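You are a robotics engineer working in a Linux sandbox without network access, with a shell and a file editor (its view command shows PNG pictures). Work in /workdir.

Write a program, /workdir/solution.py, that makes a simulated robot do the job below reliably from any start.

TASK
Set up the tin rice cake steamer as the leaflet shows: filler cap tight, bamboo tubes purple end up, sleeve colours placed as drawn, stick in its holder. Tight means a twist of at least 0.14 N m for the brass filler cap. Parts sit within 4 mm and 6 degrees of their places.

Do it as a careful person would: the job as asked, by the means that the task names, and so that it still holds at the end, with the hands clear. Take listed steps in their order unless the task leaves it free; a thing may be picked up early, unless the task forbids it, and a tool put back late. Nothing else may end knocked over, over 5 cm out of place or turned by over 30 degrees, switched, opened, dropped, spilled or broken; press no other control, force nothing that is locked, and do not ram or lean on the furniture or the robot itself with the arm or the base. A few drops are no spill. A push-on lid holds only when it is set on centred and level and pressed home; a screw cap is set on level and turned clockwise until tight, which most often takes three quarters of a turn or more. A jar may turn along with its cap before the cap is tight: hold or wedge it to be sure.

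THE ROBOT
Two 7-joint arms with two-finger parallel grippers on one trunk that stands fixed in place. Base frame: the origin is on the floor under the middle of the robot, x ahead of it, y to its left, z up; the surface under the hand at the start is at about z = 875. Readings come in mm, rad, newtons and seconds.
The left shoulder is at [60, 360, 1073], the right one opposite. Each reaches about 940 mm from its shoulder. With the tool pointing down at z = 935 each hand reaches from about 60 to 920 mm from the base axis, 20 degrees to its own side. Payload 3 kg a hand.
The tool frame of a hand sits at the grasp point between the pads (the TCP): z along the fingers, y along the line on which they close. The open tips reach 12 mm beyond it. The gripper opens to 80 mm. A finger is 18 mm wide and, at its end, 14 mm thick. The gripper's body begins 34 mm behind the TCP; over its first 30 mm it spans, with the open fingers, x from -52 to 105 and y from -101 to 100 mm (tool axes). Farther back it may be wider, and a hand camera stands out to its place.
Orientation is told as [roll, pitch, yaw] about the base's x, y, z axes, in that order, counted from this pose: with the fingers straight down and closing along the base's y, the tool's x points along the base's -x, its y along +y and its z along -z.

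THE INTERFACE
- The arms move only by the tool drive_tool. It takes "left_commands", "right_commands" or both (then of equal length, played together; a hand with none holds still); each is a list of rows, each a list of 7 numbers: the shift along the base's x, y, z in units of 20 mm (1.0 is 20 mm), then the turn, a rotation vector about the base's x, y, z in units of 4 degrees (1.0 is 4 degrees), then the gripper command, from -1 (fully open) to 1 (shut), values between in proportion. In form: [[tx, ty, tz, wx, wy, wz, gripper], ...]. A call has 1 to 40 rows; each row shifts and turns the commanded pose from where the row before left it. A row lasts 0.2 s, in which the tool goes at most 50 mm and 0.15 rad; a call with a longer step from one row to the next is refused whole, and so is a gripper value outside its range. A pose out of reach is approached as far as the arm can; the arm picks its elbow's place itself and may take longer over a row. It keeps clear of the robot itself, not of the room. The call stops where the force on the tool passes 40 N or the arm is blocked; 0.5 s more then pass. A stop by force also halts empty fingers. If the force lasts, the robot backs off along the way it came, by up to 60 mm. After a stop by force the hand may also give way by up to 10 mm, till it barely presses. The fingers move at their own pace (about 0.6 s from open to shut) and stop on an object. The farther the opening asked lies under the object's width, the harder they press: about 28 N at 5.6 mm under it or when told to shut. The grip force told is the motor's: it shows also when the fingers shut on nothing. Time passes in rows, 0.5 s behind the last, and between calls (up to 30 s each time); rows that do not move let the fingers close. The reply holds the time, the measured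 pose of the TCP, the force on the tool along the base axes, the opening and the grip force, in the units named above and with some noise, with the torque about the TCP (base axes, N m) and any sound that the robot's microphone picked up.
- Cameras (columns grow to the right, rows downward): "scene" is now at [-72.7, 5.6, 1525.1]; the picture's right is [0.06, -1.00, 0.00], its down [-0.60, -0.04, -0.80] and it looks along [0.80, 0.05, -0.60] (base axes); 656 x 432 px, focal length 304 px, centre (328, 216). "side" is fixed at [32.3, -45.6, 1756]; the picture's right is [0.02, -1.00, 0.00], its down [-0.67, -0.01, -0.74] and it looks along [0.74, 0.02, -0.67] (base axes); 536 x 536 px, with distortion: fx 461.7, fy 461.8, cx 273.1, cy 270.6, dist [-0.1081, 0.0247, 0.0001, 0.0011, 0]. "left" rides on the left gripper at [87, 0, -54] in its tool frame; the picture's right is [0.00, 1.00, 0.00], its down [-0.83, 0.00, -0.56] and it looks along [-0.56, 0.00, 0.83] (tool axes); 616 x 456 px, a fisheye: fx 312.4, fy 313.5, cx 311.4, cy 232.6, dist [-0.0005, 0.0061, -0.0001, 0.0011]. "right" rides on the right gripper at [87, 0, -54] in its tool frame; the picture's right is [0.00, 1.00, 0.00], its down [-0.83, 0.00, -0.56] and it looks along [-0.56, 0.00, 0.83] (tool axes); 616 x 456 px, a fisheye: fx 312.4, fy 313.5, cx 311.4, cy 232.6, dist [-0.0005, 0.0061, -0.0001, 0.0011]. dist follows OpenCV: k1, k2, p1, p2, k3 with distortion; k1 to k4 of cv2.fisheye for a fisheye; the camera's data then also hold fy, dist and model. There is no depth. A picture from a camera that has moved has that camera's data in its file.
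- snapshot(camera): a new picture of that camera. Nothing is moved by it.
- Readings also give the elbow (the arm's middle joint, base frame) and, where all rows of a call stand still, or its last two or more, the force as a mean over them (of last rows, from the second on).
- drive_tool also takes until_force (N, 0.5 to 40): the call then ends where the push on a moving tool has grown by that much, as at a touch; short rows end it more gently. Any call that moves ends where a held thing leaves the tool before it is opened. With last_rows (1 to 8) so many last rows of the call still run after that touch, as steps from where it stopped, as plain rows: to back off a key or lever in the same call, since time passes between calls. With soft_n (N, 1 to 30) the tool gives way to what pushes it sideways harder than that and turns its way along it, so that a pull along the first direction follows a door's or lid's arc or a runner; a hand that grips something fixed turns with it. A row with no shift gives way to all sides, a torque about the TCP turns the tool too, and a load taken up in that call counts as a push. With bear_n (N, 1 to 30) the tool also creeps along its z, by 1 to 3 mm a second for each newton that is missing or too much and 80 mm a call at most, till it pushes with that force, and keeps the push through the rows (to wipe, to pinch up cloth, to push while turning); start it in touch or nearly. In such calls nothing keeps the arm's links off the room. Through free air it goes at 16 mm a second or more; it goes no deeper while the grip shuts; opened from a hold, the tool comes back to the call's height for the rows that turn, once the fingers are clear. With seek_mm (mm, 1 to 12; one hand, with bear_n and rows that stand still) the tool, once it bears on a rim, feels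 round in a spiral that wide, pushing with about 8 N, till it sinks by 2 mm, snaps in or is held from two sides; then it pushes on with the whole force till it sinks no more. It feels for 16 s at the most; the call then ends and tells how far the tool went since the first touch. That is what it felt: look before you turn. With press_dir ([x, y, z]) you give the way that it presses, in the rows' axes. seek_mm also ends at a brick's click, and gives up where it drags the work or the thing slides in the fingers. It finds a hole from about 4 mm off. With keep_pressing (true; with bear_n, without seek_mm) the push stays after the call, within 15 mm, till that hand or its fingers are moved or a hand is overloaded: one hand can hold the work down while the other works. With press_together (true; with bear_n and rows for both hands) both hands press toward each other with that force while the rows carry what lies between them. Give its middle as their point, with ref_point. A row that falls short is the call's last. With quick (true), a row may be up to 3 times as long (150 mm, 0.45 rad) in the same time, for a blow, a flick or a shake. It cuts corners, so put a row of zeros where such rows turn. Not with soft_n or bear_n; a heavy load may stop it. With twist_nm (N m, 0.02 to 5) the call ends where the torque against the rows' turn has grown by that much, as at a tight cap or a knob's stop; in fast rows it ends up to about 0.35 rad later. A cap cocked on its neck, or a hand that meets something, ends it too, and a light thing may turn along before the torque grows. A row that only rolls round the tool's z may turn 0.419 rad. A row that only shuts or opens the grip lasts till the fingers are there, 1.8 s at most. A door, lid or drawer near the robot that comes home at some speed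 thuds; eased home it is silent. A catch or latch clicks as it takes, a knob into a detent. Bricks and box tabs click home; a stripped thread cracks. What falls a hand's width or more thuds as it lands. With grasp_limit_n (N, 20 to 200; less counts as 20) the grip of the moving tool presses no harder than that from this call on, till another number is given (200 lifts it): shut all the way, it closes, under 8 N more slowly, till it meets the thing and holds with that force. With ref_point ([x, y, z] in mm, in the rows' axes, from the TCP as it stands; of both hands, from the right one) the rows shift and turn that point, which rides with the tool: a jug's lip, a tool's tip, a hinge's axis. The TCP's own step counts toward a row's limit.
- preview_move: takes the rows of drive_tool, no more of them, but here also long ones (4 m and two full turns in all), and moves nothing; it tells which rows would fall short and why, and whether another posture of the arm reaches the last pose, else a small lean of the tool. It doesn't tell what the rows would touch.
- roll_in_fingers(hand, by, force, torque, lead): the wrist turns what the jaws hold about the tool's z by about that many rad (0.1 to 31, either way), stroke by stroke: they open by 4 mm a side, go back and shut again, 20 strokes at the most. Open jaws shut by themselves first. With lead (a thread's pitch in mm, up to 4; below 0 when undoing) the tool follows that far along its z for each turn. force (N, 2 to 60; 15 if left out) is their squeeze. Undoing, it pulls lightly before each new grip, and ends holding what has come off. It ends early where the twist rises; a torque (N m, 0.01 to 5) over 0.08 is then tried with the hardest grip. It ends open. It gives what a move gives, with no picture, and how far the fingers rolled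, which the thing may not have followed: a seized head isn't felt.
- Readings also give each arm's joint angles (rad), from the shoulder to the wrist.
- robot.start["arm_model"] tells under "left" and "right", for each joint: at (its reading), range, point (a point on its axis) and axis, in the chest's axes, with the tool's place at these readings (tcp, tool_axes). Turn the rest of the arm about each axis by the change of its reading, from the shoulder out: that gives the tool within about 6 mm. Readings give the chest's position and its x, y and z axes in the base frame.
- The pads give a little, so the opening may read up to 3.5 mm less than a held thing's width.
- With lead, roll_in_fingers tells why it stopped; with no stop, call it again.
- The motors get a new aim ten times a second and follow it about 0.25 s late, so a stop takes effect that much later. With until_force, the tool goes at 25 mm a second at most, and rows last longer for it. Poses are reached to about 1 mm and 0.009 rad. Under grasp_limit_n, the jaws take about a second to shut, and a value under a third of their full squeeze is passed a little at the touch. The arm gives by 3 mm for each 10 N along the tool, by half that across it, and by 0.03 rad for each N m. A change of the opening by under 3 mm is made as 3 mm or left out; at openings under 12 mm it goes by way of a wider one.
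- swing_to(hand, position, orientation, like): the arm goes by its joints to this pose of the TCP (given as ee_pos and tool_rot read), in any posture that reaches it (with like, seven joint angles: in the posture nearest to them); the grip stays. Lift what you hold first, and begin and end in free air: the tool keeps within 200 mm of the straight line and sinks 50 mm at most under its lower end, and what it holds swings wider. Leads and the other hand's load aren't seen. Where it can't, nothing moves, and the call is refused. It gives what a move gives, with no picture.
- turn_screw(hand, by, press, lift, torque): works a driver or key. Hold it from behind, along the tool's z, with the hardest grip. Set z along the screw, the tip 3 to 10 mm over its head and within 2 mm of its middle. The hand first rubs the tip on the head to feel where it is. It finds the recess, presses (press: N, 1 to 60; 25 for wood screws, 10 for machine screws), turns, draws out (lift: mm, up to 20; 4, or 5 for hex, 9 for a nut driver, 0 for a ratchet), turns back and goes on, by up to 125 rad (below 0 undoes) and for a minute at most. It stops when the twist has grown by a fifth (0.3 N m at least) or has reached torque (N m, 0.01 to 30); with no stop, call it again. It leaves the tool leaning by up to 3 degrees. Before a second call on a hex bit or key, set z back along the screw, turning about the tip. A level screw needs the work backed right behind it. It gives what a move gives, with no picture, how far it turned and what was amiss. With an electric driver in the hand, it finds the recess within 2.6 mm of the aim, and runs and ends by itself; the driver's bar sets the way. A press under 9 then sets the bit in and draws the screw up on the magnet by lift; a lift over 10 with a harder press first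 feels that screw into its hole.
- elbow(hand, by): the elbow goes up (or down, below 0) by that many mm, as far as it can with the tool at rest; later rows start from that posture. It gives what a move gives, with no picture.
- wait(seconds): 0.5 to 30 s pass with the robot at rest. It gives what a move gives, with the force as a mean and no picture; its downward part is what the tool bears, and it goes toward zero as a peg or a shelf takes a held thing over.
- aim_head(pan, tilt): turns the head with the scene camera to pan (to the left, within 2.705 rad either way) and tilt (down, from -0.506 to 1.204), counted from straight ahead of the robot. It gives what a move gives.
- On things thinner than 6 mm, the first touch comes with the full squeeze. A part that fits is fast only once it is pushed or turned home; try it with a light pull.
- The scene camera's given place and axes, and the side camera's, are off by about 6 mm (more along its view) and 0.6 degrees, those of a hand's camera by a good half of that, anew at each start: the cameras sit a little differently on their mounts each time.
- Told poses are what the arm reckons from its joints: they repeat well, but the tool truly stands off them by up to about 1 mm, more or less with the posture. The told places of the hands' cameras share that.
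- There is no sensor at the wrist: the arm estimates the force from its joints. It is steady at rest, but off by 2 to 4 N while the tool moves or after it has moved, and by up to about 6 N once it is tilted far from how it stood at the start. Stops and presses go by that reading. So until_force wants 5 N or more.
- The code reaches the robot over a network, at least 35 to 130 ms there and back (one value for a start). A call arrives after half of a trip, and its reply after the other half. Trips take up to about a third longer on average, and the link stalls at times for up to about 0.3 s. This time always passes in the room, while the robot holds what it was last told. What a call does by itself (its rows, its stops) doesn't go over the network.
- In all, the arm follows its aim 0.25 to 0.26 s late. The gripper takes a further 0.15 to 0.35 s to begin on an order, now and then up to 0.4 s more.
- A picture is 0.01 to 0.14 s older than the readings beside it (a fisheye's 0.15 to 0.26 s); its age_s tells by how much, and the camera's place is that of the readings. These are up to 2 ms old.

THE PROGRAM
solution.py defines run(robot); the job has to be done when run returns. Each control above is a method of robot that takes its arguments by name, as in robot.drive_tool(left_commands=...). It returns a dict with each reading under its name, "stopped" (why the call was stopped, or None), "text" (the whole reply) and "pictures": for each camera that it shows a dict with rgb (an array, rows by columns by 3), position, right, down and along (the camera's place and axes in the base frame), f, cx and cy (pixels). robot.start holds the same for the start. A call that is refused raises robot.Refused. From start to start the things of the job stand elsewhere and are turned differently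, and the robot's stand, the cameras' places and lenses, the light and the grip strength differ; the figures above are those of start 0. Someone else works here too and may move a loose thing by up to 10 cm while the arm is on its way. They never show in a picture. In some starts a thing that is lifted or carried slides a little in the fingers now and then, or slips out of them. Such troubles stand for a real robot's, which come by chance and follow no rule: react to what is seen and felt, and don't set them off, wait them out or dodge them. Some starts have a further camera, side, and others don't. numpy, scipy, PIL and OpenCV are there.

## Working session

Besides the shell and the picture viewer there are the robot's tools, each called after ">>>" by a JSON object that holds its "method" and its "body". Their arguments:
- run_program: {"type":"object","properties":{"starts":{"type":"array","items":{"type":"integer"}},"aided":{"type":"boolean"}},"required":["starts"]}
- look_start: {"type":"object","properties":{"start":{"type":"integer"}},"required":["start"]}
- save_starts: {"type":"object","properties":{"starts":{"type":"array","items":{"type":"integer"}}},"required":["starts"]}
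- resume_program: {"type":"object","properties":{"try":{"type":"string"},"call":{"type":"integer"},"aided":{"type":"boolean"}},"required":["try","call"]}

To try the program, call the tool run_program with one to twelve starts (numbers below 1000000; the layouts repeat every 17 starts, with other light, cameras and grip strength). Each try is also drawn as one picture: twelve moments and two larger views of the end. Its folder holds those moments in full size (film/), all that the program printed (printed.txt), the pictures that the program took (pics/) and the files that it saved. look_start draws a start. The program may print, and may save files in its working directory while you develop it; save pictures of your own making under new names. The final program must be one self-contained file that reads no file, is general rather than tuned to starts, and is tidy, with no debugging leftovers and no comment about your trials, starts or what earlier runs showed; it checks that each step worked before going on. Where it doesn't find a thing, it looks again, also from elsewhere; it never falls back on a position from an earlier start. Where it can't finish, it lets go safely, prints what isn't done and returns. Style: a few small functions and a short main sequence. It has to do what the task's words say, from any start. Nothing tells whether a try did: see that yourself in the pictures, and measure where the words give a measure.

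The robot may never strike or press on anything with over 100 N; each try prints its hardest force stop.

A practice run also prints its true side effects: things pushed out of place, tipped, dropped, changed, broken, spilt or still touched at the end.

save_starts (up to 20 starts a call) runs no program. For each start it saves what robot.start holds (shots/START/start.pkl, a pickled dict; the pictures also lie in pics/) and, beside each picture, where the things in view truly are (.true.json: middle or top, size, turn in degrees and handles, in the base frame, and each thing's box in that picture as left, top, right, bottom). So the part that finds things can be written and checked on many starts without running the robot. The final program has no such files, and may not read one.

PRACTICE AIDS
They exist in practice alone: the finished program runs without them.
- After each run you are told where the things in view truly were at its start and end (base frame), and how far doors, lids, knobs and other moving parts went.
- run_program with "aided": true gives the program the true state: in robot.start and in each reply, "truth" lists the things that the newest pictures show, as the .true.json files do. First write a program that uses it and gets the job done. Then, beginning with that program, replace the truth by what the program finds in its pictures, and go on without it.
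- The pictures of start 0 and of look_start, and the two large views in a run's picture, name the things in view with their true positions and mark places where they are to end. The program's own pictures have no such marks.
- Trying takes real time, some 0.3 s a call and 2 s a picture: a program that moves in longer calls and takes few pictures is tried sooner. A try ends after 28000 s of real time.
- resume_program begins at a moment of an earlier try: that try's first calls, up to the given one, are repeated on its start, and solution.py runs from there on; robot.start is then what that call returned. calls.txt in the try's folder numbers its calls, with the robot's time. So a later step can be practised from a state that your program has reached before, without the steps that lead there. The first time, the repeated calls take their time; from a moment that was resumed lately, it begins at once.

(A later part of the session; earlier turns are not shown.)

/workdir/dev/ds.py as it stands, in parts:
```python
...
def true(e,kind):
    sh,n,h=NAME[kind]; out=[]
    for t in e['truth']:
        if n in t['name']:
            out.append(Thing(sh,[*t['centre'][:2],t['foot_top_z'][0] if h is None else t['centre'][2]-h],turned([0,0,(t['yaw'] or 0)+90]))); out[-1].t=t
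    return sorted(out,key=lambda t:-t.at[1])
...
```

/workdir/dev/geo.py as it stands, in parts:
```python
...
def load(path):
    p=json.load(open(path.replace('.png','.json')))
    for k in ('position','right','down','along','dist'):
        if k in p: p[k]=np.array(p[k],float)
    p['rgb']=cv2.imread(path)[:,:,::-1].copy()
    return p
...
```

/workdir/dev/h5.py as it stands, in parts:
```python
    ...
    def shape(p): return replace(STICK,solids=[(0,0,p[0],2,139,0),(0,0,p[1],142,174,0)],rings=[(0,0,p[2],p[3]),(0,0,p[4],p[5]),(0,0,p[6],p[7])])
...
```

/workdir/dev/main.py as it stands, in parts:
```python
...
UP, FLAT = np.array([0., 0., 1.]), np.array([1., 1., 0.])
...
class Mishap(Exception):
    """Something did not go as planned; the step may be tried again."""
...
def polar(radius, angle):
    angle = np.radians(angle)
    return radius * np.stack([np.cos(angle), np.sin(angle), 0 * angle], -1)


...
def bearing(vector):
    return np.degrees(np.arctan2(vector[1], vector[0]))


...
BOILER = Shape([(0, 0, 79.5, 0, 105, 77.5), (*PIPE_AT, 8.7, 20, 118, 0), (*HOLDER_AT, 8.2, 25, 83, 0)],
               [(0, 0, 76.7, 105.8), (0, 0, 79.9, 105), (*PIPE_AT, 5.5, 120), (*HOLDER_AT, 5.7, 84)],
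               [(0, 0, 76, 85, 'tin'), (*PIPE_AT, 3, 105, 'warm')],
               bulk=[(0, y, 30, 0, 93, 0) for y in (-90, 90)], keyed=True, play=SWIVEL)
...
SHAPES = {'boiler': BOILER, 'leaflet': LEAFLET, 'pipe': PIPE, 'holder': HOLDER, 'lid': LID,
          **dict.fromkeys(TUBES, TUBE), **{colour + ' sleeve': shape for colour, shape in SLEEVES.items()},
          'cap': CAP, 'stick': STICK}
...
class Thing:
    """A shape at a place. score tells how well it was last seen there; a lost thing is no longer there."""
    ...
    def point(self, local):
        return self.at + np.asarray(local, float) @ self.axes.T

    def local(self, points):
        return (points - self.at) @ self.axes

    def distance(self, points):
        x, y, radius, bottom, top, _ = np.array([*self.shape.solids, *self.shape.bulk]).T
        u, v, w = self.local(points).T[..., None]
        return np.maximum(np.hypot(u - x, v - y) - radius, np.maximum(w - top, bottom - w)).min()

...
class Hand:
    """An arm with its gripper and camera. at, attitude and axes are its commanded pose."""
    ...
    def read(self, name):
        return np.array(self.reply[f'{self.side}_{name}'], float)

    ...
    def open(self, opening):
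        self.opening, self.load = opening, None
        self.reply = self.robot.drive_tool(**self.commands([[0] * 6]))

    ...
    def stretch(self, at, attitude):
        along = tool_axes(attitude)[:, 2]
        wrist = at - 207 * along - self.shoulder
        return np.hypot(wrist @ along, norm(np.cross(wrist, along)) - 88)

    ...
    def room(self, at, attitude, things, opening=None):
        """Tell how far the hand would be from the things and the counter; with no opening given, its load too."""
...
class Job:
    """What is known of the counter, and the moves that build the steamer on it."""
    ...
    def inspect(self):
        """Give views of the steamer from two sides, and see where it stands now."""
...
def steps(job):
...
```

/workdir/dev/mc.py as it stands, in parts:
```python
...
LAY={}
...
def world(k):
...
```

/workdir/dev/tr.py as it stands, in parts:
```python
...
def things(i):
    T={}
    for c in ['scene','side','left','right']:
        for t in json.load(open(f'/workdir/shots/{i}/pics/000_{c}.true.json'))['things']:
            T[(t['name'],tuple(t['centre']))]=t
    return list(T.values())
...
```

```bash
cd /workdir; grep -v "^   SEE .* by search\|by discover" runs/047_start84/out.txt | cut -c1-220 | head -90
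```

```text
STEP find the parts 0.0 cpu 0
   MOUNT right [ 1.7 -0.  -0.9 -0.9  2.6 -0. ] [690.7 -11.6 881. ] ERR [ 0.7  0.4 -0. ] tt 0 dyaw -0.6
   MOUNT left [ 1.7 -0.6 -0.3  3.7  3.1 -0.7] [690.9 -12.2 881. ] ERR [ 0.9 -0.2  0. ] tt 0 dyaw -0.2
   SEE lid #3 right r10 0.60 by sight [691.6 -12.  881.9] d[0.8 0.2 0.9] tilt 0.3 ERR [ 1.6 -0.1  0.9] tt 0 dyaw -0.5 0.1s
   SEE lid #3 right r10 0.60 by sight [691.7 -12.  881.9] d[0.8 0.2 0.9] tilt 0.3 ERR [ 1.6 -0.1  0.9] tt 0 dyaw -0.6 0.1s
   SEE lid #3 right r10 0.60 by sight [691.6 -12.  882. ] d[0.8 0.2 1. ] tilt 0.4 ERR [ 1.6 -0.1  1. ] tt 0 dyaw -0.4 0.1s
   SEE tube #3 right r10 0.69 by sight [ 745.  -219.4  881.5] d[0.3 3.5 0.5] tilt 0.1 ERR [-0.  -0.5  0.5] tt 0 0.0s
   SEE tube #3 right r10 0.65 by sight [ 744.3 -275.3  881.4] d[0.4 3.5 0.4] tilt 0.1 ERR [-0.7 -0.4  0.4] tt 0 0.0s
   SEE tube #3 right r10 0.63 by sight [ 746.  -163.4  881.6] d[-0.   3.6  0.6] tilt 0.1 ERR [ 1.  -0.6  0.6] tt 0 0.0s
   SEE sleeve #3 right r10 0.68 by sight [ 641.8 -198.5  881.8] d[0.1 3.3 0.8] tilt 0.3 ERR [-0.   0.5  0.8] tt 0 0.0s
   SEE sleeve #3 right r10 0.78 by sight [ 641.4 -262.4  881.4] d[0.4 3.1 0.4] tilt 0.2 ERR [-0.5  0.5  0.4] tt 0 0.0s
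   SEE sleeve #3 right r10 0.75 by sight [ 642.8 -134.6  881.5] d[-0.1  3.3  0.5] tilt 0.1 ERR [0.8 0.4 0.5] tt 0 0.0s
   SEE cap #3 right r10 0.67 by sight [ 644.4 -316.2  881. ] d[0.4 3.2 0. ] tilt 0.0 ERR [-0.6  0.8  0. ] tt 0 0.0s
   SEE stick #3 right r10 0.53 by sight [ 750.5 -328.   881.2] d[ 8.7 -4.1  0.2] tilt 4.2 ERR [ 2.4 -3.3 -0.5] tt 1 0.0s
   SEE stick #3 right r10 0.47 by sight [ 744.7 -326.9  880.1] d[ 2.8 -3.  -0.9] tilt 2.2 ERR [ 0.3 -2.8 -1.5] tt 1 0.0s
   SEE stick #3 right r10 0.27 LOW by sight [ 735.4 -330.2  880.2] d[-6.4 -6.3 -0.8] tilt 3.9 ERR [-3.6 -4.7 -1.5] tt 1 0.0s
   SEE stick #3 right r10 0.50 by sight [ 747.7 -322.9  881.3] d[5.9 1.  0.3] tilt 2.7 ERR [ 0.7 -1.2 -0.2] tt 1 0.0s
   SEE stick #3 right r10 0.47 by sight [ 742.9 -321.   880.1] d[ 1.1  2.8 -0.9] tilt 0.5 ERR [-0.7 -0.4 -1.4] tt 1 0.0s
   SEE stick #3 right r10 0.41 by sight [ 737.1 -319.7  879.8] d[-4.7  4.1 -1.2] tilt 2.2 ERR [-2.7  0.1 -1.7] tt 1 0.0s
   SEE stick #3 right r10 0.41 by sight [ 746.  -317.3  881.1] d[4.1 6.6 0.1] tilt 2.8 ERR [-0.4  1.  -0.5] tt 1 0.0s
   SEE stick #3 right r10 0.43 by sight [ 739.9 -315.3  880.5] d[-2.   8.6 -0.5] tilt 2.5 ERR [-2.7  2.  -1.1] tt 1 0.0s
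   SEE stick #3 right r10 0.39 by sight [ 735.9 -314.5  879.9] d[-5.9  9.4 -1.1] tilt 4.0 ERR [-3.2  1.9 -1.8] tt 1 0.0s
STEP read the leaflet 76.3 cpu 26
   SHORT left travel [ 614.2  449.5 1040.8] to [ 612.7  449.1 1041.4] [-0.1 20. ] F [-0.9  0.7  0. ] w 79.9  [-0.126, -0.059, -0.038, 2.339, 0.108, 0.522, -0.253]
   SEE leaflet #13 left r20 0.86 by sight [620.3 451.4 937. ] d[-5.6  2.2  1.4] tilt 60.1  0.0s
   COLOURS [('yellow sleeve', 'left tube'), ('blue sleeve', 'right tube'), ('red sleeve', 'front tube')]
STEP put on the lid 85.1 cpu 27
   SEE boiler #14 left r14 0.03 LOW by sight [720.5 244.8 875. ] d[13.7 12.1 -0. ] tilt 0.0 ERR [-14.5 -41.2  -0. ] tt 0 dyaw 1.1 0.1s
   SEE boiler #14 left r14 0.04 LOW by sight [720.9 245.3 875. ] d[14.1 12.5  0. ] tilt 0.0 ERR [-14.1 -40.7   0. ] tt 0 dyaw -6.6 0.1s
   SEE boiler #14 left r14 0.05 LOW by sight [717.5 245.7 875. ] d[10.7 13.   0. ] tilt 0.0 ERR [-17.5 -40.3   0. ] tt 0 dyaw 8.9 0.1s
put on the lid: the boiler has moved
   SEE boiler #18 left r14 0.75 by sight [735.6 285.9 875. ] d[0.4 0.1 0. ] tilt 0.0 ERR [ 0.6 -0.1  0. ] tt 0 dyaw 0.0 0.1s
   SEE boiler #18 left r14 0.56 by sight [735.6 289.3 875. ] d[0.5 3.4 0. ] tilt 0.0 ERR [0.6 3.3 0. ] tt 0 dyaw -3.5 0.1s
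   SEE boiler #18 left r14 0.75 by sight [735.5 285.9 875. ] d[0.4 0.  0. ] tilt 0.0 ERR [ 0.5 -0.1  0. ] tt 0 dyaw 0.1 0.1s
   SHORT left travel [ 520.9  379.7 1208. ] to [ 520.  380. 1210.] [-0.3  0. ] F [ 0.3  1.8 -0.2] w 79.9  [-0.264, -0.321, 0.187, 2.054, 0.059, 1.403, -0.101]
   SHORT right travel [ 630.3 -211.7 1199.3] to [ 631.8 -211.4 1198.4] [ 0.  -0.1] F [-1.5  0.2 -0.8] w 79.9  [0.133, 0.087, 0.129, 1.63, -0.012, 1.426, 0.262]
   SEE lid #20 right r8 0.60 by sight [691.7 -12.3 882. ] d[ 0.  -0.3 -0. ] tilt 0.4 ERR [ 1.7 -0.4  1. ] tt 0 dyaw -0.5 0.0s
   SEE lid #20 right r8 0.60 by sight [691.7 -12.3 882. ] d[ 0.  -0.3 -0. ] tilt 0.4 ERR [ 1.7 -0.4  1. ] tt 0 dyaw -0.7 0.0s
   SEE lid #20 right r8 0.60 by sight [691.7 -12.3 882. ] d[ 0.1 -0.3 -0. ] tilt 0.4 ERR [ 1.7 -0.4  1. ] tt 0 dyaw -0.4 0.0s
   SEE tube #20 right r8 0.80 by sight [ 745.9 -163.6  881.6] d[-0.1 -0.2 -0. ] tilt 0.1 ERR [ 0.8 -0.8  0.6] tt 0 0.0s
   SEE tube #20 right r8 0.82 by sight [ 745.  -219.6  881.5] d[-0.1 -0.3 -0. ] tilt 0.1 ERR [-0.1 -0.8  0.5] tt 0 0.0s
   SEE tube #20 right r8 0.80 by sight [ 744.7 -275.7  881.4] d[ 0.4 -0.4 -0. ] tilt 0.1 ERR [-0.3 -0.8  0.4] tt 0 0.0s
   SEE sleeve #20 right r8 0.73 by sight [ 641.9 -198.8  881.8] d[ 0.1 -0.2  0. ] tilt 0.3 ERR [0.1 0.2 0.8] tt 0 0.0s
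   SEE sleeve #20 right r8 0.81 by sight [ 641.5 -262.7  881.4] d[ 0.1 -0.3  0. ] tilt 0.2 ERR [-0.4  0.2  0.4] tt 0 0.0s
   SEE sleeve #20 right r8 0.70 by sight [ 642.9 -134.9  881.5] d[ 0.1 -0.2  0. ] tilt 0.1 ERR [0.9 0.2 0.5] tt 0 0.0s
   SEE cap #20 right r8 0.72 by sight [ 644.5 -316.6  881. ] d[ 0.2 -0.5  0. ] tilt 0.0 ERR [-0.5  0.4  0. ] tt 0 0.0s
   SEE stick #20 right r8 0.69 by sight [ 751.9 -329.3  880.1] d[ 9.  -8.2  0. ] tilt 4.4 ERR [ 3.6 -4.1 -1.7] tt 1 0.0s
   SEE stick #20 right r8 0.62 by sight [ 743.1 -329.8  880.1] d[ 0.2 -8.8 -0. ] tilt 2.8 ERR [-0.6 -4.6 -1.5] tt 1 0.0s
   SEE stick #20 right r8 0.13 LOW by sight [ 734.2 -330.4  880.1] d[-8.7 -9.4 -0. ] tilt 3.8 ERR [-4.9 -5.2 -1.6] tt 1 0.0s
   SEE stick #20 right r8 0.66 by sight [ 751.1 -322.2  880.1] d[ 8.2 -1.2 -0. ] tilt 3.4 ERR [ 2.9 -1.6 -1.6] tt 1 0.0s
   SEE stick #20 right r8 0.63 by sight [ 742.9 -321.3  880.1] d[-0.  -0.3 -0. ] tilt 0.5 ERR [-0.8 -0.7 -1.4] tt 1 0.0s
   SEE stick #20 right r8 0.53 by sight [ 735.7 -321.1  880.1] d[-7.2 -0.1 -0. ] tilt 2.6 ERR [-3.4 -0.5 -1.5] tt 1 0.0s
   SEE stick #20 right r8 0.51 by sight [ 751.5 -313.8  880.1] d[ 8.6  7.2 -0. ] tilt 4.7 ERR [ 3.3  2.2 -1.7] tt 1 0.0s
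   SEE stick #20 right r8 0.53 by sight [ 742.5 -314.5  880.1] d[-0.4  6.6 -0. ] tilt 3.3 ERR [-1.1  1.6 -1.6] tt 1 0.0s
   SEE stick #20 right r8 0.52 by sight [ 734.3 -313.5  880.1] d[-8.6  7.5 -0. ] tilt 4.2 ERR [-4.7  2.5 -1.7] tt 1 0.0s
   CHOOSE left [650.5 -40.6 907.8] [-55.4  10. ] room 19.4 stretch 599
   SHORT left travel [649.9 -39.5 964.1] to [650.5 -40.6 962.8] [-55.1   9.7] F [-1.   0.7 -2.1] w 52.9  [0.162, 0.586, 0.501, 1.642, -0.278, 0.831, -0.218]
   SEE lid #21 left r14 0.77 by sight [690.6 -12.4 881.7] d[-1.1 -0.4 -0.3] tilt 0.2 ERR [ 0.5 -0.4  0.7] tt 0 dyaw -0.0 0.0s
   SEE lid #21 left r14 0.48 by sight [690.5 -12.4 881.8] d[-1.1 -0.4 -0.2] tilt 0.3 ERR [ 0.5 -0.5  0.8] tt 0 dyaw -4.0 0.0s
   SEE lid #21 left r14 0.46 by sight [690.6 -12.4 881.6] d[-1.1 -0.4 -0.4] tilt 0.3 ERR [ 0.5 -0.4  0.6] tt 0 dyaw 4.5 0.0s
   STOP left pick [649.7 -41.1 952.5] to [649.5 -41.1 952.5] [-55.1  10.4] F [-0.5  1.1  0.2] w 0.0 stopped in row 6 (left hand): the held thing  
put on the lid: it slipped out of the fingers
   SEE boiler #22 left r14 0.74 by sight [735.2 285.8 875.1] d[-0.3 -0.1  0.1] tilt 0.0 ERR [ 0.2 -0.2  0.1] tt 0 dyaw 0.2 0.1s
   SEE boiler #22 left r14 0.54 by sight [735.1 289.3 875.1] d[-0.4  3.4  0.1] tilt 0.0 ERR [0.1 3.3 0.1] tt 0 dyaw -3.5 0.1s
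   SEE boiler #22 left r14 0.74 by sight [735.2 285.7 875.1] d[-0.4 -0.2  0.1] tilt 0.0 ERR [ 0.2 -0.3  0.1] tt 0 dyaw 0.3 0.1s
   SEE tube #24 right r8 0.80 by sight [ 745.9 -163.2  881.6] d[-0.1  0.2 -0. ] tilt 0.1 ERR [ 0.9 -0.4  0.6] tt 0 0.0s
   SEE tube #24 right r8 0.83 by sight [ 745.  -219.3  881.5] d[-0.  0. -0.] tilt 0.1 ERR [-0.  -0.5  0.5] tt 0 0.0s
   SEE tube #24 right r8 0.79 by sight [ 744.9 -275.5  881.4] d[ 0.6 -0.1 -0. ] tilt 0.1 ERR [-0.1 -0.5  0.4] tt 0 0.0s
   SEE sleeve #24 right r8 0.71 by sight [ 641.9 -198.4  881.8] d[0.  0.1 0. ] tilt 0.3 ERR [0.  0.6 0.8] tt 0 0.0s
   SEE sleeve #24 right r8 0.80 by sight [ 641.5 -262.2  881.4] d[0.1 0.2 0. ] tilt 0.2 ERR [-0.4  0.7  0.4] tt 0 0.0s
   SEE sleeve #24 right r8 0.70 by sight [ 643.  -134.5  881.5] d[0.2 0.1 0. ] tilt 0.1 ERR [1.  0.5 0.5] tt 0 0.0s
   SEE cap #24 right r8 0.73 by sight [ 644.6 -316.3  881. ] d[ 0.2 -0.1  0. ] tilt 0.0 ERR [-0.5  0.7  0. ] tt 0 0.0s
   SEE stick #24 right r8 0.73 by sight [ 754.8 -328.8  880.1] d[11.9 -7.7  0. ] tilt 4.4 ERR [ 4.5 -3.6 -0.7] tt 0 0.0s
   SEE stick #24 right r8 0.67 by sight [ 746.4 -328.7  880.1] d[ 3.5 -7.7 -0. ] tilt 2.8 ERR [ 0.8 -3.5 -0.5] tt 0 0.0s
   SEE stick #24 right r8 0.54 by sight [ 738.8 -328.7  880.1] d[-4.1 -7.7 -0. ] tilt 3.8 ERR [-2.2 -3.5 -0.6] tt 0 0.0s
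   SEE stick #24 right r8 0.66 by sight [ 753.9 -321.7  880.1] d[11.  -0.6  0. ] tilt 3.4 ERR [ 3.7 -1.  -0.6] tt 0 0.0s
   SEE stick #24 right r8 0.67 by sight [ 745.6 -321.   880.1] d[ 2.7  0.1 -0. ] tilt 0.5 ERR [-0.  -0.4 -0.4] tt 0 0.0s
   SEE stick #24 right r8 0.61 by sight [ 738.6 -320.7  880.1] d[-4.3  0.4 -0. ] tilt 2.6 ERR [-2.4 -0.1 -0.5] tt 0 0.0s
   SEE stick #24 right r8 0.22 LOW by sight [ 754.3 -312.5  880.1] d[11.4  8.6  0. ] tilt 4.7 ERR [ 4.2  3.5 -0.7] tt 0 0.0s
   SEE stick #24 right r8 0.54 by sight [ 745.4 -313.6  880.1] d[ 2.5  7.4 -0. ] tilt 3.3 ERR [-0.2  2.4 -0.6] tt 0 0.0s
   SEE stick #24 right r8 0.54 by sight [ 736.9 -313.2  880.1] d[-6.   7.9 -0. ] tilt 4.2 ERR [-4.1  2.9 -0.7] tt 0 0.0s
   CHOOSE left [645.8 -42.  906.1] [-55.4  10. ] room 17.7 stretch 596
   SEE lid #27 left r14 0.75 by sight [687.3 -14.  881.7] d[ 0.2 -0.4  1.4] tilt 0.2 ERR [0.3 0.  0.7] tt 0 dyaw -0.0 0.0s
   SEE lid #27 left r14 0.43 by sight [687.4 -14.  881.6] d[ 0.2 -0.4  1.2] tilt 0.5 ERR [0.2 0.  0.6] tt 0 dyaw -4.4 0.0s
   SEE lid #27 left r14 0.45 by sight [687.4 -14.  881.7] d[ 0.3 -0.4  1.3] tilt 0.4 ERR [0.3 0.  0.7] tt 0 dyaw 4.6 0.0s
   LOAD lid #28 left 0.58 tcp in thing [ -0.1 -50.2  26.8] tilt 0.1 w 38.9 ERR [0.4 0.  0.8] tt 0 dyaw -0.0
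  MISHAP choose: there is no room for the left hand
put on the lid: there is no room for the left hand
   STOP left put_down [646.8 -41.8 908.1] to [646.1 -42.7 890.5] [-55.   10.1] F [-1.   0.9 -1.2] w 38.9 stopped in row 16 (left hand): the force on t 
   SEE boiler #29 left r14 0.73 by sight [735.4 285.7 875.1] d[ 0.2 -0.   0.1] tilt 0.0 ERR [ 0.4 -0.3  0.1] tt 0 dyaw -0.0 0.1s
```

View /workdir/runs/047_start84/film.png

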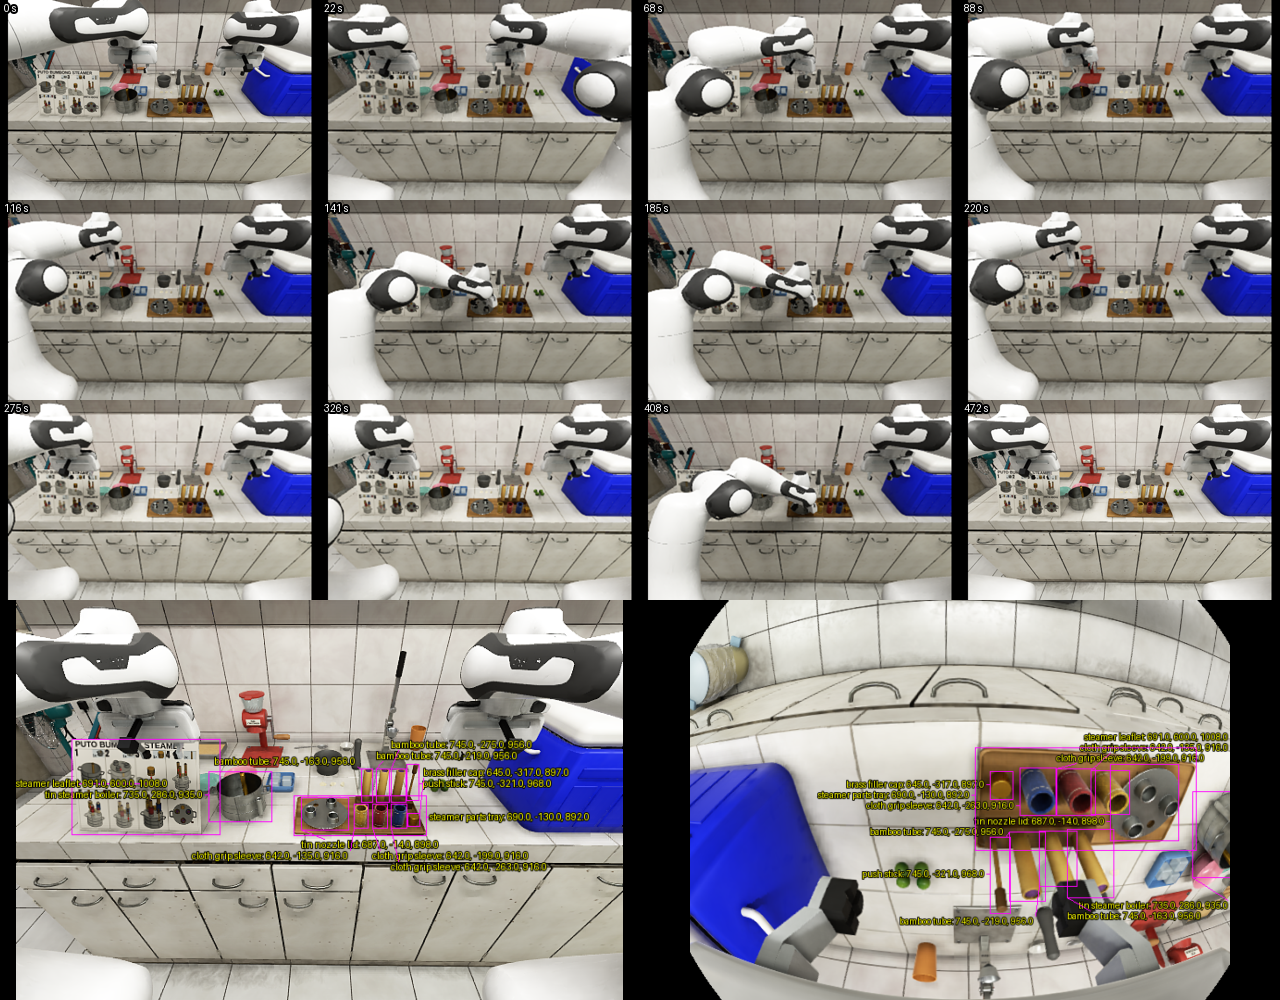

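```bash
cd /workdir; cat dev/mv.py | head -30; dev/py - <<'EOF'
import json,glob,numpy as np
for f in sorted(glob.glob('/workdir/runs/*/log.json')):
    try: L=json.load(open(f))
    except Exception: continue
    if not isinstance(L,list) or not L or not isinstance(L[0],dict): continue
    P=[(e.get('n'),e.get('caller'),t['centre']) for e in L for t in e.get('truth',[]) if isinstance(t,dict) and 'boiler' in t['name']]
    for a,b in zip(P,P[1:]):
        d=np.subtract(b[2],a[2])
        if np.linalg.norm(d)>20: print(f.split('/')[-2],a[0],b[0],b[1],a[2],d)
import pickle
for k in range(17):
    T={}
    for f in glob.glob(f'/workdir/shots/{k}/pics/*.true.json'):
        j=json.load(open(f)); j=j if isinstance(j,list) else j.get('things',j)
        for t in j: T[t['name']]=t
    print(k,[(n[-7:],t['centre'],t.get('yaw')) for n,t in T.items() if any(w in n for w in ('boiler','leaflet','nozzle'))], [t.get('size') for n,t in T.items() if 'leaflet' in n])
EOF
```

```text
import json,glob,numpy as np,sys
for f in sorted(glob.glob('runs/*/log.json')):
    try: L=json.load(open(f))
    except Exception: continue
    if not L or 'truth' not in L[0]: continue
    last={}
    for k,e in enumerate(L):
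        for t in e['truth']:
            if not t.get('centre'): continue
            n=t['name']
            if not any(w in n for w in ('boiler','lid','cap','tray','leaflet','sleeve','stick')) or 'crusher' in n: continue
            c=np.array(t['centre'])
            seen=last.setdefault(n,[])
            if seen and min(np.linalg.norm(c-s) for s in seen)>25 and abs(c[2]-seen[0][2])<8 and (t.get('tilt') or 0)<10:
                if 'sleeve' in n and (len(seen)<3): pass
                else:
                    near=np.linalg.norm((c-np.array(e.get('tcp',[0,0,0])))[:2])
                    if near>25 or 'boiler' in n: print(f.split('/')[1],k+1,n,c,'from',min(seen,key=lambda s:np.linalg.norm(c-s)),e.get('hand'),e.get('caller',[''])[-2:],L[k-1].get('hand'),L[k-1].get('caller',[''])[-2:])
            if not seen or min(np.linalg.norm(c-s) for s in seen)>10: seen.append(c)
035_start28 16 17 ['attempt', 'install', 'fetch', 'pick'] [679.0, 196.0, 935.0] [66.  6.  0.]
038_start60 12 13 ['attempt', 'g', 'read_leaflet', 'look_at'] [669.0, 194.0, 935.0] [ 72. -13.   0.]
044_start79 16 17 ['attempt', 'install', 'fetch', 'pick'] [679.0, 196.0, 935.0] [-23. -46.   0.]
047_start84 12 13 ['attempt', 'g', 'read_leaflet', 'look_at'] [703.0, 236.0, 935.0] [32. 50.  0.]
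0 [(' boiler', [735.0, 253.0, 935.0], -95.0), ('zle lid', [743.0, -6.0, 898.0], -53.0)] []
1 [(' boiler', [737.0, 242.0, 935.0], -86.0), ('zle lid', [742.0, -6.0, 898.0], -54.0)] []
2 [(' boiler', [662.0, 239.0, 935.0], -90.0), ('zle lid', [688.0, -7.0, 898.0], -53.0)] []
3 [(' boiler', [738.0, 192.0, 935.0], -85.0), ('zle lid', [740.0, -62.0, 898.0], -55.0)] []
4 [(' boiler', [670.0, 188.0, 935.0], -84.0), ('zle lid', [688.0, -63.0, 898.0], -58.0)] []
5 [(' boiler', [696.0, 241.0, 935.0], -87.0), ('zle lid', [698.0, -4.0, 898.0], -59.0)] []
6 [(' boiler', [657.0, 251.0, 935.0], -91.0), ('zle lid', [698.0, -5.0, 898.0], -59.0)] []
7 [(' boiler', [686.0, 253.0, 935.0], -96.0), ('zle lid', [683.0, -9.0, 898.0], -57.0)] []
8 [(' boiler', [688.0, 307.0, 935.0], -89.0), ('zle lid', [679.0, 39.0, 898.0], -54.0)] []
9 [(' boiler', [669.0, 194.0, 935.0], -94.0), ('zle lid', [678.0, -62.0, 898.0], -56.0)] []
10 [(' boiler', [682.0, 203.0, 935.0], -95.0), ('zle lid', [686.0, -53.0, 898.0], -57.0)] []
11 [(' boiler', [679.0, 196.0, 935.0], -96.0), ('zle lid', [690.0, -62.0, 898.0], -55.0)] []
12 [(' boiler', [665.0, 245.0, 935.0], -90.0), ('zle lid', [690.0, -12.0, 898.0], -55.0)] []
13 [(' boiler', [659.0, 211.0, 935.0], -91.0), ('zle lid', [681.0, -65.0, 898.0], -52.0)] []
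14 [(' boiler', [761.0, 153.0, 935.0], -89.0), ('zle lid', [732.0, -107.0, 898.0], -57.0)] []
15 [(' boiler', [667.0, 195.0, 935.0], -94.0), ('zle lid', [695.0, -56.0, 898.0], -54.0)] []
16 [(' boiler', [703.0, 235.0, 935.0], -87.0), ('zle lid', [690.0, -12.0, 898.0], -55.0)] []
```

```bash
cd /workdir
cat > dev/mc2.py <<'EOF'
"""Geometry-only Monte Carlo: the mover shifts the boiler; which step fails?"""
import sys,numpy as np,collections,io,contextlib
import mc
from mc import *
STATE=dict(job=None)
def move(self,to,attitude=None,**k):
    j=STATE['job']; att=self.attitude if attitude is None else np.array(attitude,float); to=np.array(to,float)
    who=sys._getframe(1).f_code.co_name
    if who=='travel': who=sys._getframe(2).f_code.co_name
    if j and 'until_force' in k and who=='insert': to=to+9*UP*(not self.load.shape.entry[1])
    if j:
        for s in (.5,1):
            a=self.attitude+s*(att-self.attitude); p=self.at+s*(to-self.at)
            if s<1 and norm(to-self.at)>40: continue
            if self.stretch(p,a)>719: raise Mishap(f'REACH {who} {self.side}')
            if self.room(p,a,[j.things['leaflet']],self.opening or 30)<-3: raise Mishap(f'HIT {who} {self.side}')
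        rel=(att[0]-bearing(to-self.shoulder))*self.outward
        if not -209<rel<119: raise Mishap(f'WRIST {who}')
    mc.move(self,to,att)
    return who=='insert' and 'until_force' in k
Hand.move=move
def travel(s,h,to,att,alone=True): h.move(to,att)
Job.travel=travel
Job.twist=lambda s:1
def in_place(s,name): s.inspect(); return True
Job.in_place=in_place; Job.refresh=lambda s:None
Job.sight=lambda *a,**k:True
def one(seed):
    rng=np.random.default_rng(seed); k=int(rng.choice(list(LAY))); STATE['job']=None; j=world(k)
    T=LAY[k]; j.fitted=[]
    for n in ('pipe','holder'): del j.things[n]
    for n in ('lid','boiler'): j.things[n]=Thing(SHAPES[n],T[n][0],np.array(T[n][1]))
    b=j.things['boiler']; at0=b.at.copy()
    pts=np.vstack([(x,y,z)+polar(r,np.arange(0,360,20)) for x,y,r,lo,hi,_ in (*BOILER.solids,*BOILER.bulk) for z in (lo,hi)])
    for _ in range(500):
        d=polar(rng.uniform(50,100),rng.uniform(0,360)); b.at=at0+d
        l=j.tray.local(b.point(polar(80,np.arange(0,360,10))))
        if not ((abs(l[:,0])<100)&(abs(l[:,1])<220)).any() and j.things['leaflet'].distance(b.point(pts[pts[:,2]>50]))>-4: break
    STATE['job']=j
    for hand in (j.left,j.right): mc.move(hand,hand.home,(0,0))
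    try:
        for title,f,*a in list(steps(j))[2:]:
            with contextlib.redirect_stdout(io.StringIO()): f(*a)
    except Mishap as m: return f'{title}: {m}',seed,k,d[:2].round().tolist(),b.at[:2].round().tolist()
    return 'ok',seed,k,d[:2].round().tolist(),b.at[:2].round().tolist()
if __name__=='__main__':
    F=collections.defaultdict(list)
    with Pool(2) as p:
        for r in p.imap_unordered(one,range(int(sys.argv[1]))): F[r[0]].append(r[1:])
    for k,v in F.items(): print(k,len(v),[(s,tuple(map(int,d)),int(a[0])) for s,_,d,a in v[:10]])
EOF
time dev/py dev/mc2.py 80
```

```text
put on the lid: WRIST pick 4 [(1, (33, -63), 696), (45, (7, -76), 695), (57, (40, -62), 713), (71, (5, -76), 676)]
put on the lid: there is no room for the left hand 2 [(0, (61, 16), 744), (26, (56, 25), 739)]
tighten the cap: it does not get tight 67 [(2, (25, -60), 708), (3, (20, -59), 682), (4, (75, -11), 772), (5, (-90, -9), 611), (7, (94, 3), 765), (8, (-64, 26), 633), (9, (-51, -39), 689), (10, (29, -53), 691), (11, (-60, -45), 605), (12, (-35, 48), 634)]
put on the cap: HIT take_aim left 3 [(6, (69, -5), 809), (16, (59, 40), 797), (76, (76, 41), 813)]
tighten the cap: HIT screw_down left 1 [(20, (-64, 41), 625)]
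tighten the cap: REACH tighten left 2 [(36, (55, -43), 791), (38, (-12, -61), 750)]
put on the lid: REACH take_aim left 1 [(40, (79, -30), 817)]
real	0m42.682s
user	1m11.435s
sys	0m12.539s
```

```bash
cd /workdir; dev/py - <<'EOF'
s=open('/workdir/dev/mc2.py').read()
s=s.replace("return who=='insert' and 'until_force' in k","return who=='insert' and 'until_force' in k or 'twist_nm' in k")
s=s.replace("Hand.move=move\n","Hand.move=move\nHand.reaches=lambda s,h,l,a: max(s.stretch(h,a),s.stretch(l,a))<716 and -209<(a[0]-bearing(l-s.shoulder))*s.outward<119\n")
open('/workdir/dev/mc2.py','w').write(s)
EOF
time dev/py dev/mc2.py 120
```

```text
put on the lid: there is no room for the left hand 3 [(0, (61, 16), 744), (26, (56, 25), 739), (98, (83, 41), 752)]
ok 105 [(2, (25, -60), 708), (1, (33, -63), 696), (3, (20, -59), 682), (4, (75, -11), 772), (5, (-90, -9), 611), (7, (94, 3), 765), (8, (-64, 26), 633), (9, (-51, -39), 689), (10, (29, -53), 691), (11, (-60, -45), 605)]
put on the cap: HIT take_aim left 5 [(6, (69, -5), 809), (16, (59, 40), 797), (76, (76, 41), 813), (92, (65, 16), 805), (106, (37, 36), 775)]
tighten the cap: HIT screw_down left 1 [(20, (-64, 41), 625)]
tighten the cap: REACH tighten left 2 [(36, (55, -43), 791), (38, (-12, -61), 750)]
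put on the lid: REACH take_aim left 3 [(40, (79, -30), 817), (105, (45, -40), 807), (116, (90, -25), 852)]
put in the stick: there is no room for the right hand 1 [(80, (50, 12), 738)]
real	4m35.312s
user	7m51.628s
sys	1m12.348s
```

```bash
cd /workdir; ls runs/047_start84/pics | head -40; dev/py - <<'EOF'
import json
L=json.load(open('/workdir/runs/047_start84/log.json'))
for e in L[:22]: print(e['n'],e['hand'],[round(x) for x in e['cam']],e['att'],e['caller'][-2:])
print([t for t in L[0]['truth']])
EOF
cat runs/047_start84/pics/*left*.true.json 2>/dev/null | head -5; grep -h -A12 leaflet shots/16/pics/000_scene.true.json | head -60
```

```text
000_left.json
000_left.png
000_right.json
000_right.png
000_scene.json
000_scene.png
000_side.json
000_side.png
004_left.json
004_left.png
008_left.json
008_left.png
013_right.json
013_right.png
017_right.json
017_right.png
021_right.json
021_right.png
024_right.json
024_right.png
028_right.json
028_right.png
031_right.json
031_right.png
036_left.json
036_left.png
040_left.json
040_left.png
043_left.json
043_left.png
047_left.json
047_left.png
053_left.json
053_left.png
057_left.json
057_left.png
061_left.json
061_left.png
065_left.json
065_left.png
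1 left [548, 230, 1260] [0.0, 0.0] ['lookouts', 'look_at']
2 left [548, 330, 1260] [0.0, 0.0] ['lookouts', 'look_at']
3 right [549, -229, 1262] [0.0, 0.0] ['lookouts', 'look_at']
4 right [549, -130, 1261] [0.0, 0.0] ['lookouts', 'look_at']
5 right [681, -115, 1132] [83.58804480272943, 0.0] ['calibrate', 'look_at']
6 right [575, -79, 1214] [28.58804480272943, 0.0] ['calibrate', 'look_at']
7 right [602, 29, 1132] [-26.41195519727057, 0.0] ['calibrate', 'look_at']
8 right [630, -25, 1039] [8.588044802729431, 0.0] ['calibrate', 'look_at']
9 left [600, -53, 1130] [24.480489896326034, 0.0] ['calibrate', 'look_at']
10 left [577, 57, 1213] [-30.519510103673966, 0.0] ['calibrate', 'look_at']
11 left [683, 89, 1130] [-85.51951010367397, 0.0] ['calibrate', 'look_at']
12 left [651, 37, 1037] [-50.519510103673966, 0.0] ['calibrate', 'look_at']
13 left [514, 449, 1061] [-0.11459155902616658, 19.996227050065727] ['read_leaflet', 'look_at']
14 left [619, 182, 1225] [30.0, 0.0] ['measure_boiler', 'look_at']
15 left [672, 327, 1226] [-70.0, 0.0] ['measure_boiler', 'look_at']
16 left [555, 182, 1259] [0.0, 0.0] ['lookouts', 'look_at']
17 left [555, 282, 1260] [0.0, 0.0] ['lookouts', 'look_at']
18 left [649, 236, 1224] [30.0, 0.0] ['measure_boiler', 'look_at']
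19 left [702, 380, 1224] [-70.0, 0.0] ['measure_boiler', 'look_at']
20 right [544, -211, 1253] [0.00022918327084653356, -0.11459201739148399] ['refresh', 'look_at']
21 left [596, 37, 1002] [-55.118539891585186, 9.682986737710912] ['fetch', 'pick']
22 left [649, 236, 1224] [30.0, 0.0] ['measure_boiler', 'look_at']
[{'name': 'tin steamer boiler', 'centre': [703.0, 236.0, 935.0], 'yaw': -87.0, 'tilt': 0, 'foot_top_z': [875.0, 995.0]}, {'name': 'tin nozzle lid', 'centre': [690.0, -12.0, 898.0], 'yaw': -55.0, 'tilt': 0, 'foot_top_z': [881.0, 915.0]}, {'name': 'bamboo tube', 'centre': [745.0, -163.0, 956.0], 'yaw': -90.0, 'tilt': 0, 'foot_top_z': [881.0, 1031.0]}, {'name': 'cloth grip sleeve', 'centre': [642.0, -199.0, 916.0], 'yaw': -90.0, 'tilt': 0, 'foot_top_z': [881.0, 951.0]}, {'name': 'bamboo tube', 'centre': [745.0, -219.0, 956.0], 'yaw': -90.0, 'tilt': 0, 'foot_top_z': [881.0, 1031.0]}, {'name': 'cloth grip sleeve', 'centre': [642.0, -263.0, 916.0], 'yaw': -90.0, 'tilt': 0, 'foot_top_z': [881.0, 951.0]}, {'name': 'bamboo tube', 'centre': [745.0, -275.0, 956.0], 'yaw': -90.0, 'tilt': 0, 'foot_top_z': [881.0, 1031.0]}, {'name': 'cloth grip sleeve', 'centre': [642.0, -135.0, 916.0], 'yaw': -90.0, 'tilt': 0, 'foot_top_z': [881.0, 951.0]}, {'name': 'push stick', 'centre': [743.0, -321.0, 969.0], 'yaw': -90.0, 'tilt': 1, 'foot_top_z': [881.0, 1056.0]}, {'name': 'brass filler cap', 'centre': [645.0, -317.0, 897.0], 'yaw': -90.0, 'tilt': 0, 'foot_top_z': [881.0, 913.0]}, {'name': 'ice block', 'centre': [861.0, 188.0, 896.0], 'yaw': -180.0, 'tilt': 0, 'foot_top_z': [879.0, 913.0]}, {'name': 'ice block', 'centre': [885.0, 140.0, 896.0], 'yaw': -180.0, 'tilt': 0, 'foot_top_z': [879.0, 913.0]}, {'name': 'melamine bowl', 'centre': [885.0, 325.0, 903.0], 'yaw': -180.0, 'tilt': 0, 'foot_top_z':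 [875.0, 931.0]}, {'name': 'ice tub', 'centre': [885.0, 165.0, 890.0], 'yaw': -180.0, 'tilt': 0, 'foot_top_z': [875.0, 905.0]}, {'name': 'ice block', 'centre': [909.0, 188.0, 896.0], 'yaw': -180.0, 'tilt': 0, 'foot_top_z': [879.0, 913.0]}, {'name': 'steamer parts tray', 'centre': [690.0, -130.0, 892.0], 'yaw': -90.0, 'tilt': 0, 'foot_top_z': [875.0, 909.0]}]
```

```bash
cd /workdir; ls runs/047_start84/pics | sed -n 41,56p | tr '\n' ' '; dev/py - <<'EOF'
import cv2,glob,json,numpy as np
fs=sorted(glob.glob('/workdir/runs/047_start84/pics/*_left.png'))
fs=[f for f in fs if '000_' not in f]
pick=[]
for f in fs:
    j=json.load(open(f[:-4]+'.json')); p=j.get('position')
    if abs(p[0]-702)<4 and abs(p[1]-380)<4 or abs(p[0]-649)<4 and abs(p[1]-236)<4: pick.append(f)
print(pick[:2])
im=np.hstack([cv2.rotate(cv2.imread(f),cv2.ROTATE_180) for f in pick[:2]])
cv2.imwrite('/tmp/v.png',cv2.resize(im,None,fx=1.4,fy=1.4,interpolation=cv2.INTER_CUBIC))
EOF
```

```text
068_left.json 068_left.png 075_left.json 075_left.png 079_left.json 079_left.png 084_right.json 084_right.png 090_left.json 090_left.png 103_left.json 103_left.png 106_left.json 106_left.png 111_right.json 111_right.png ['/workdir/runs/047_start84/pics/075_left.png', '/workdir/runs/047_start84/pics/079_left.png']
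```

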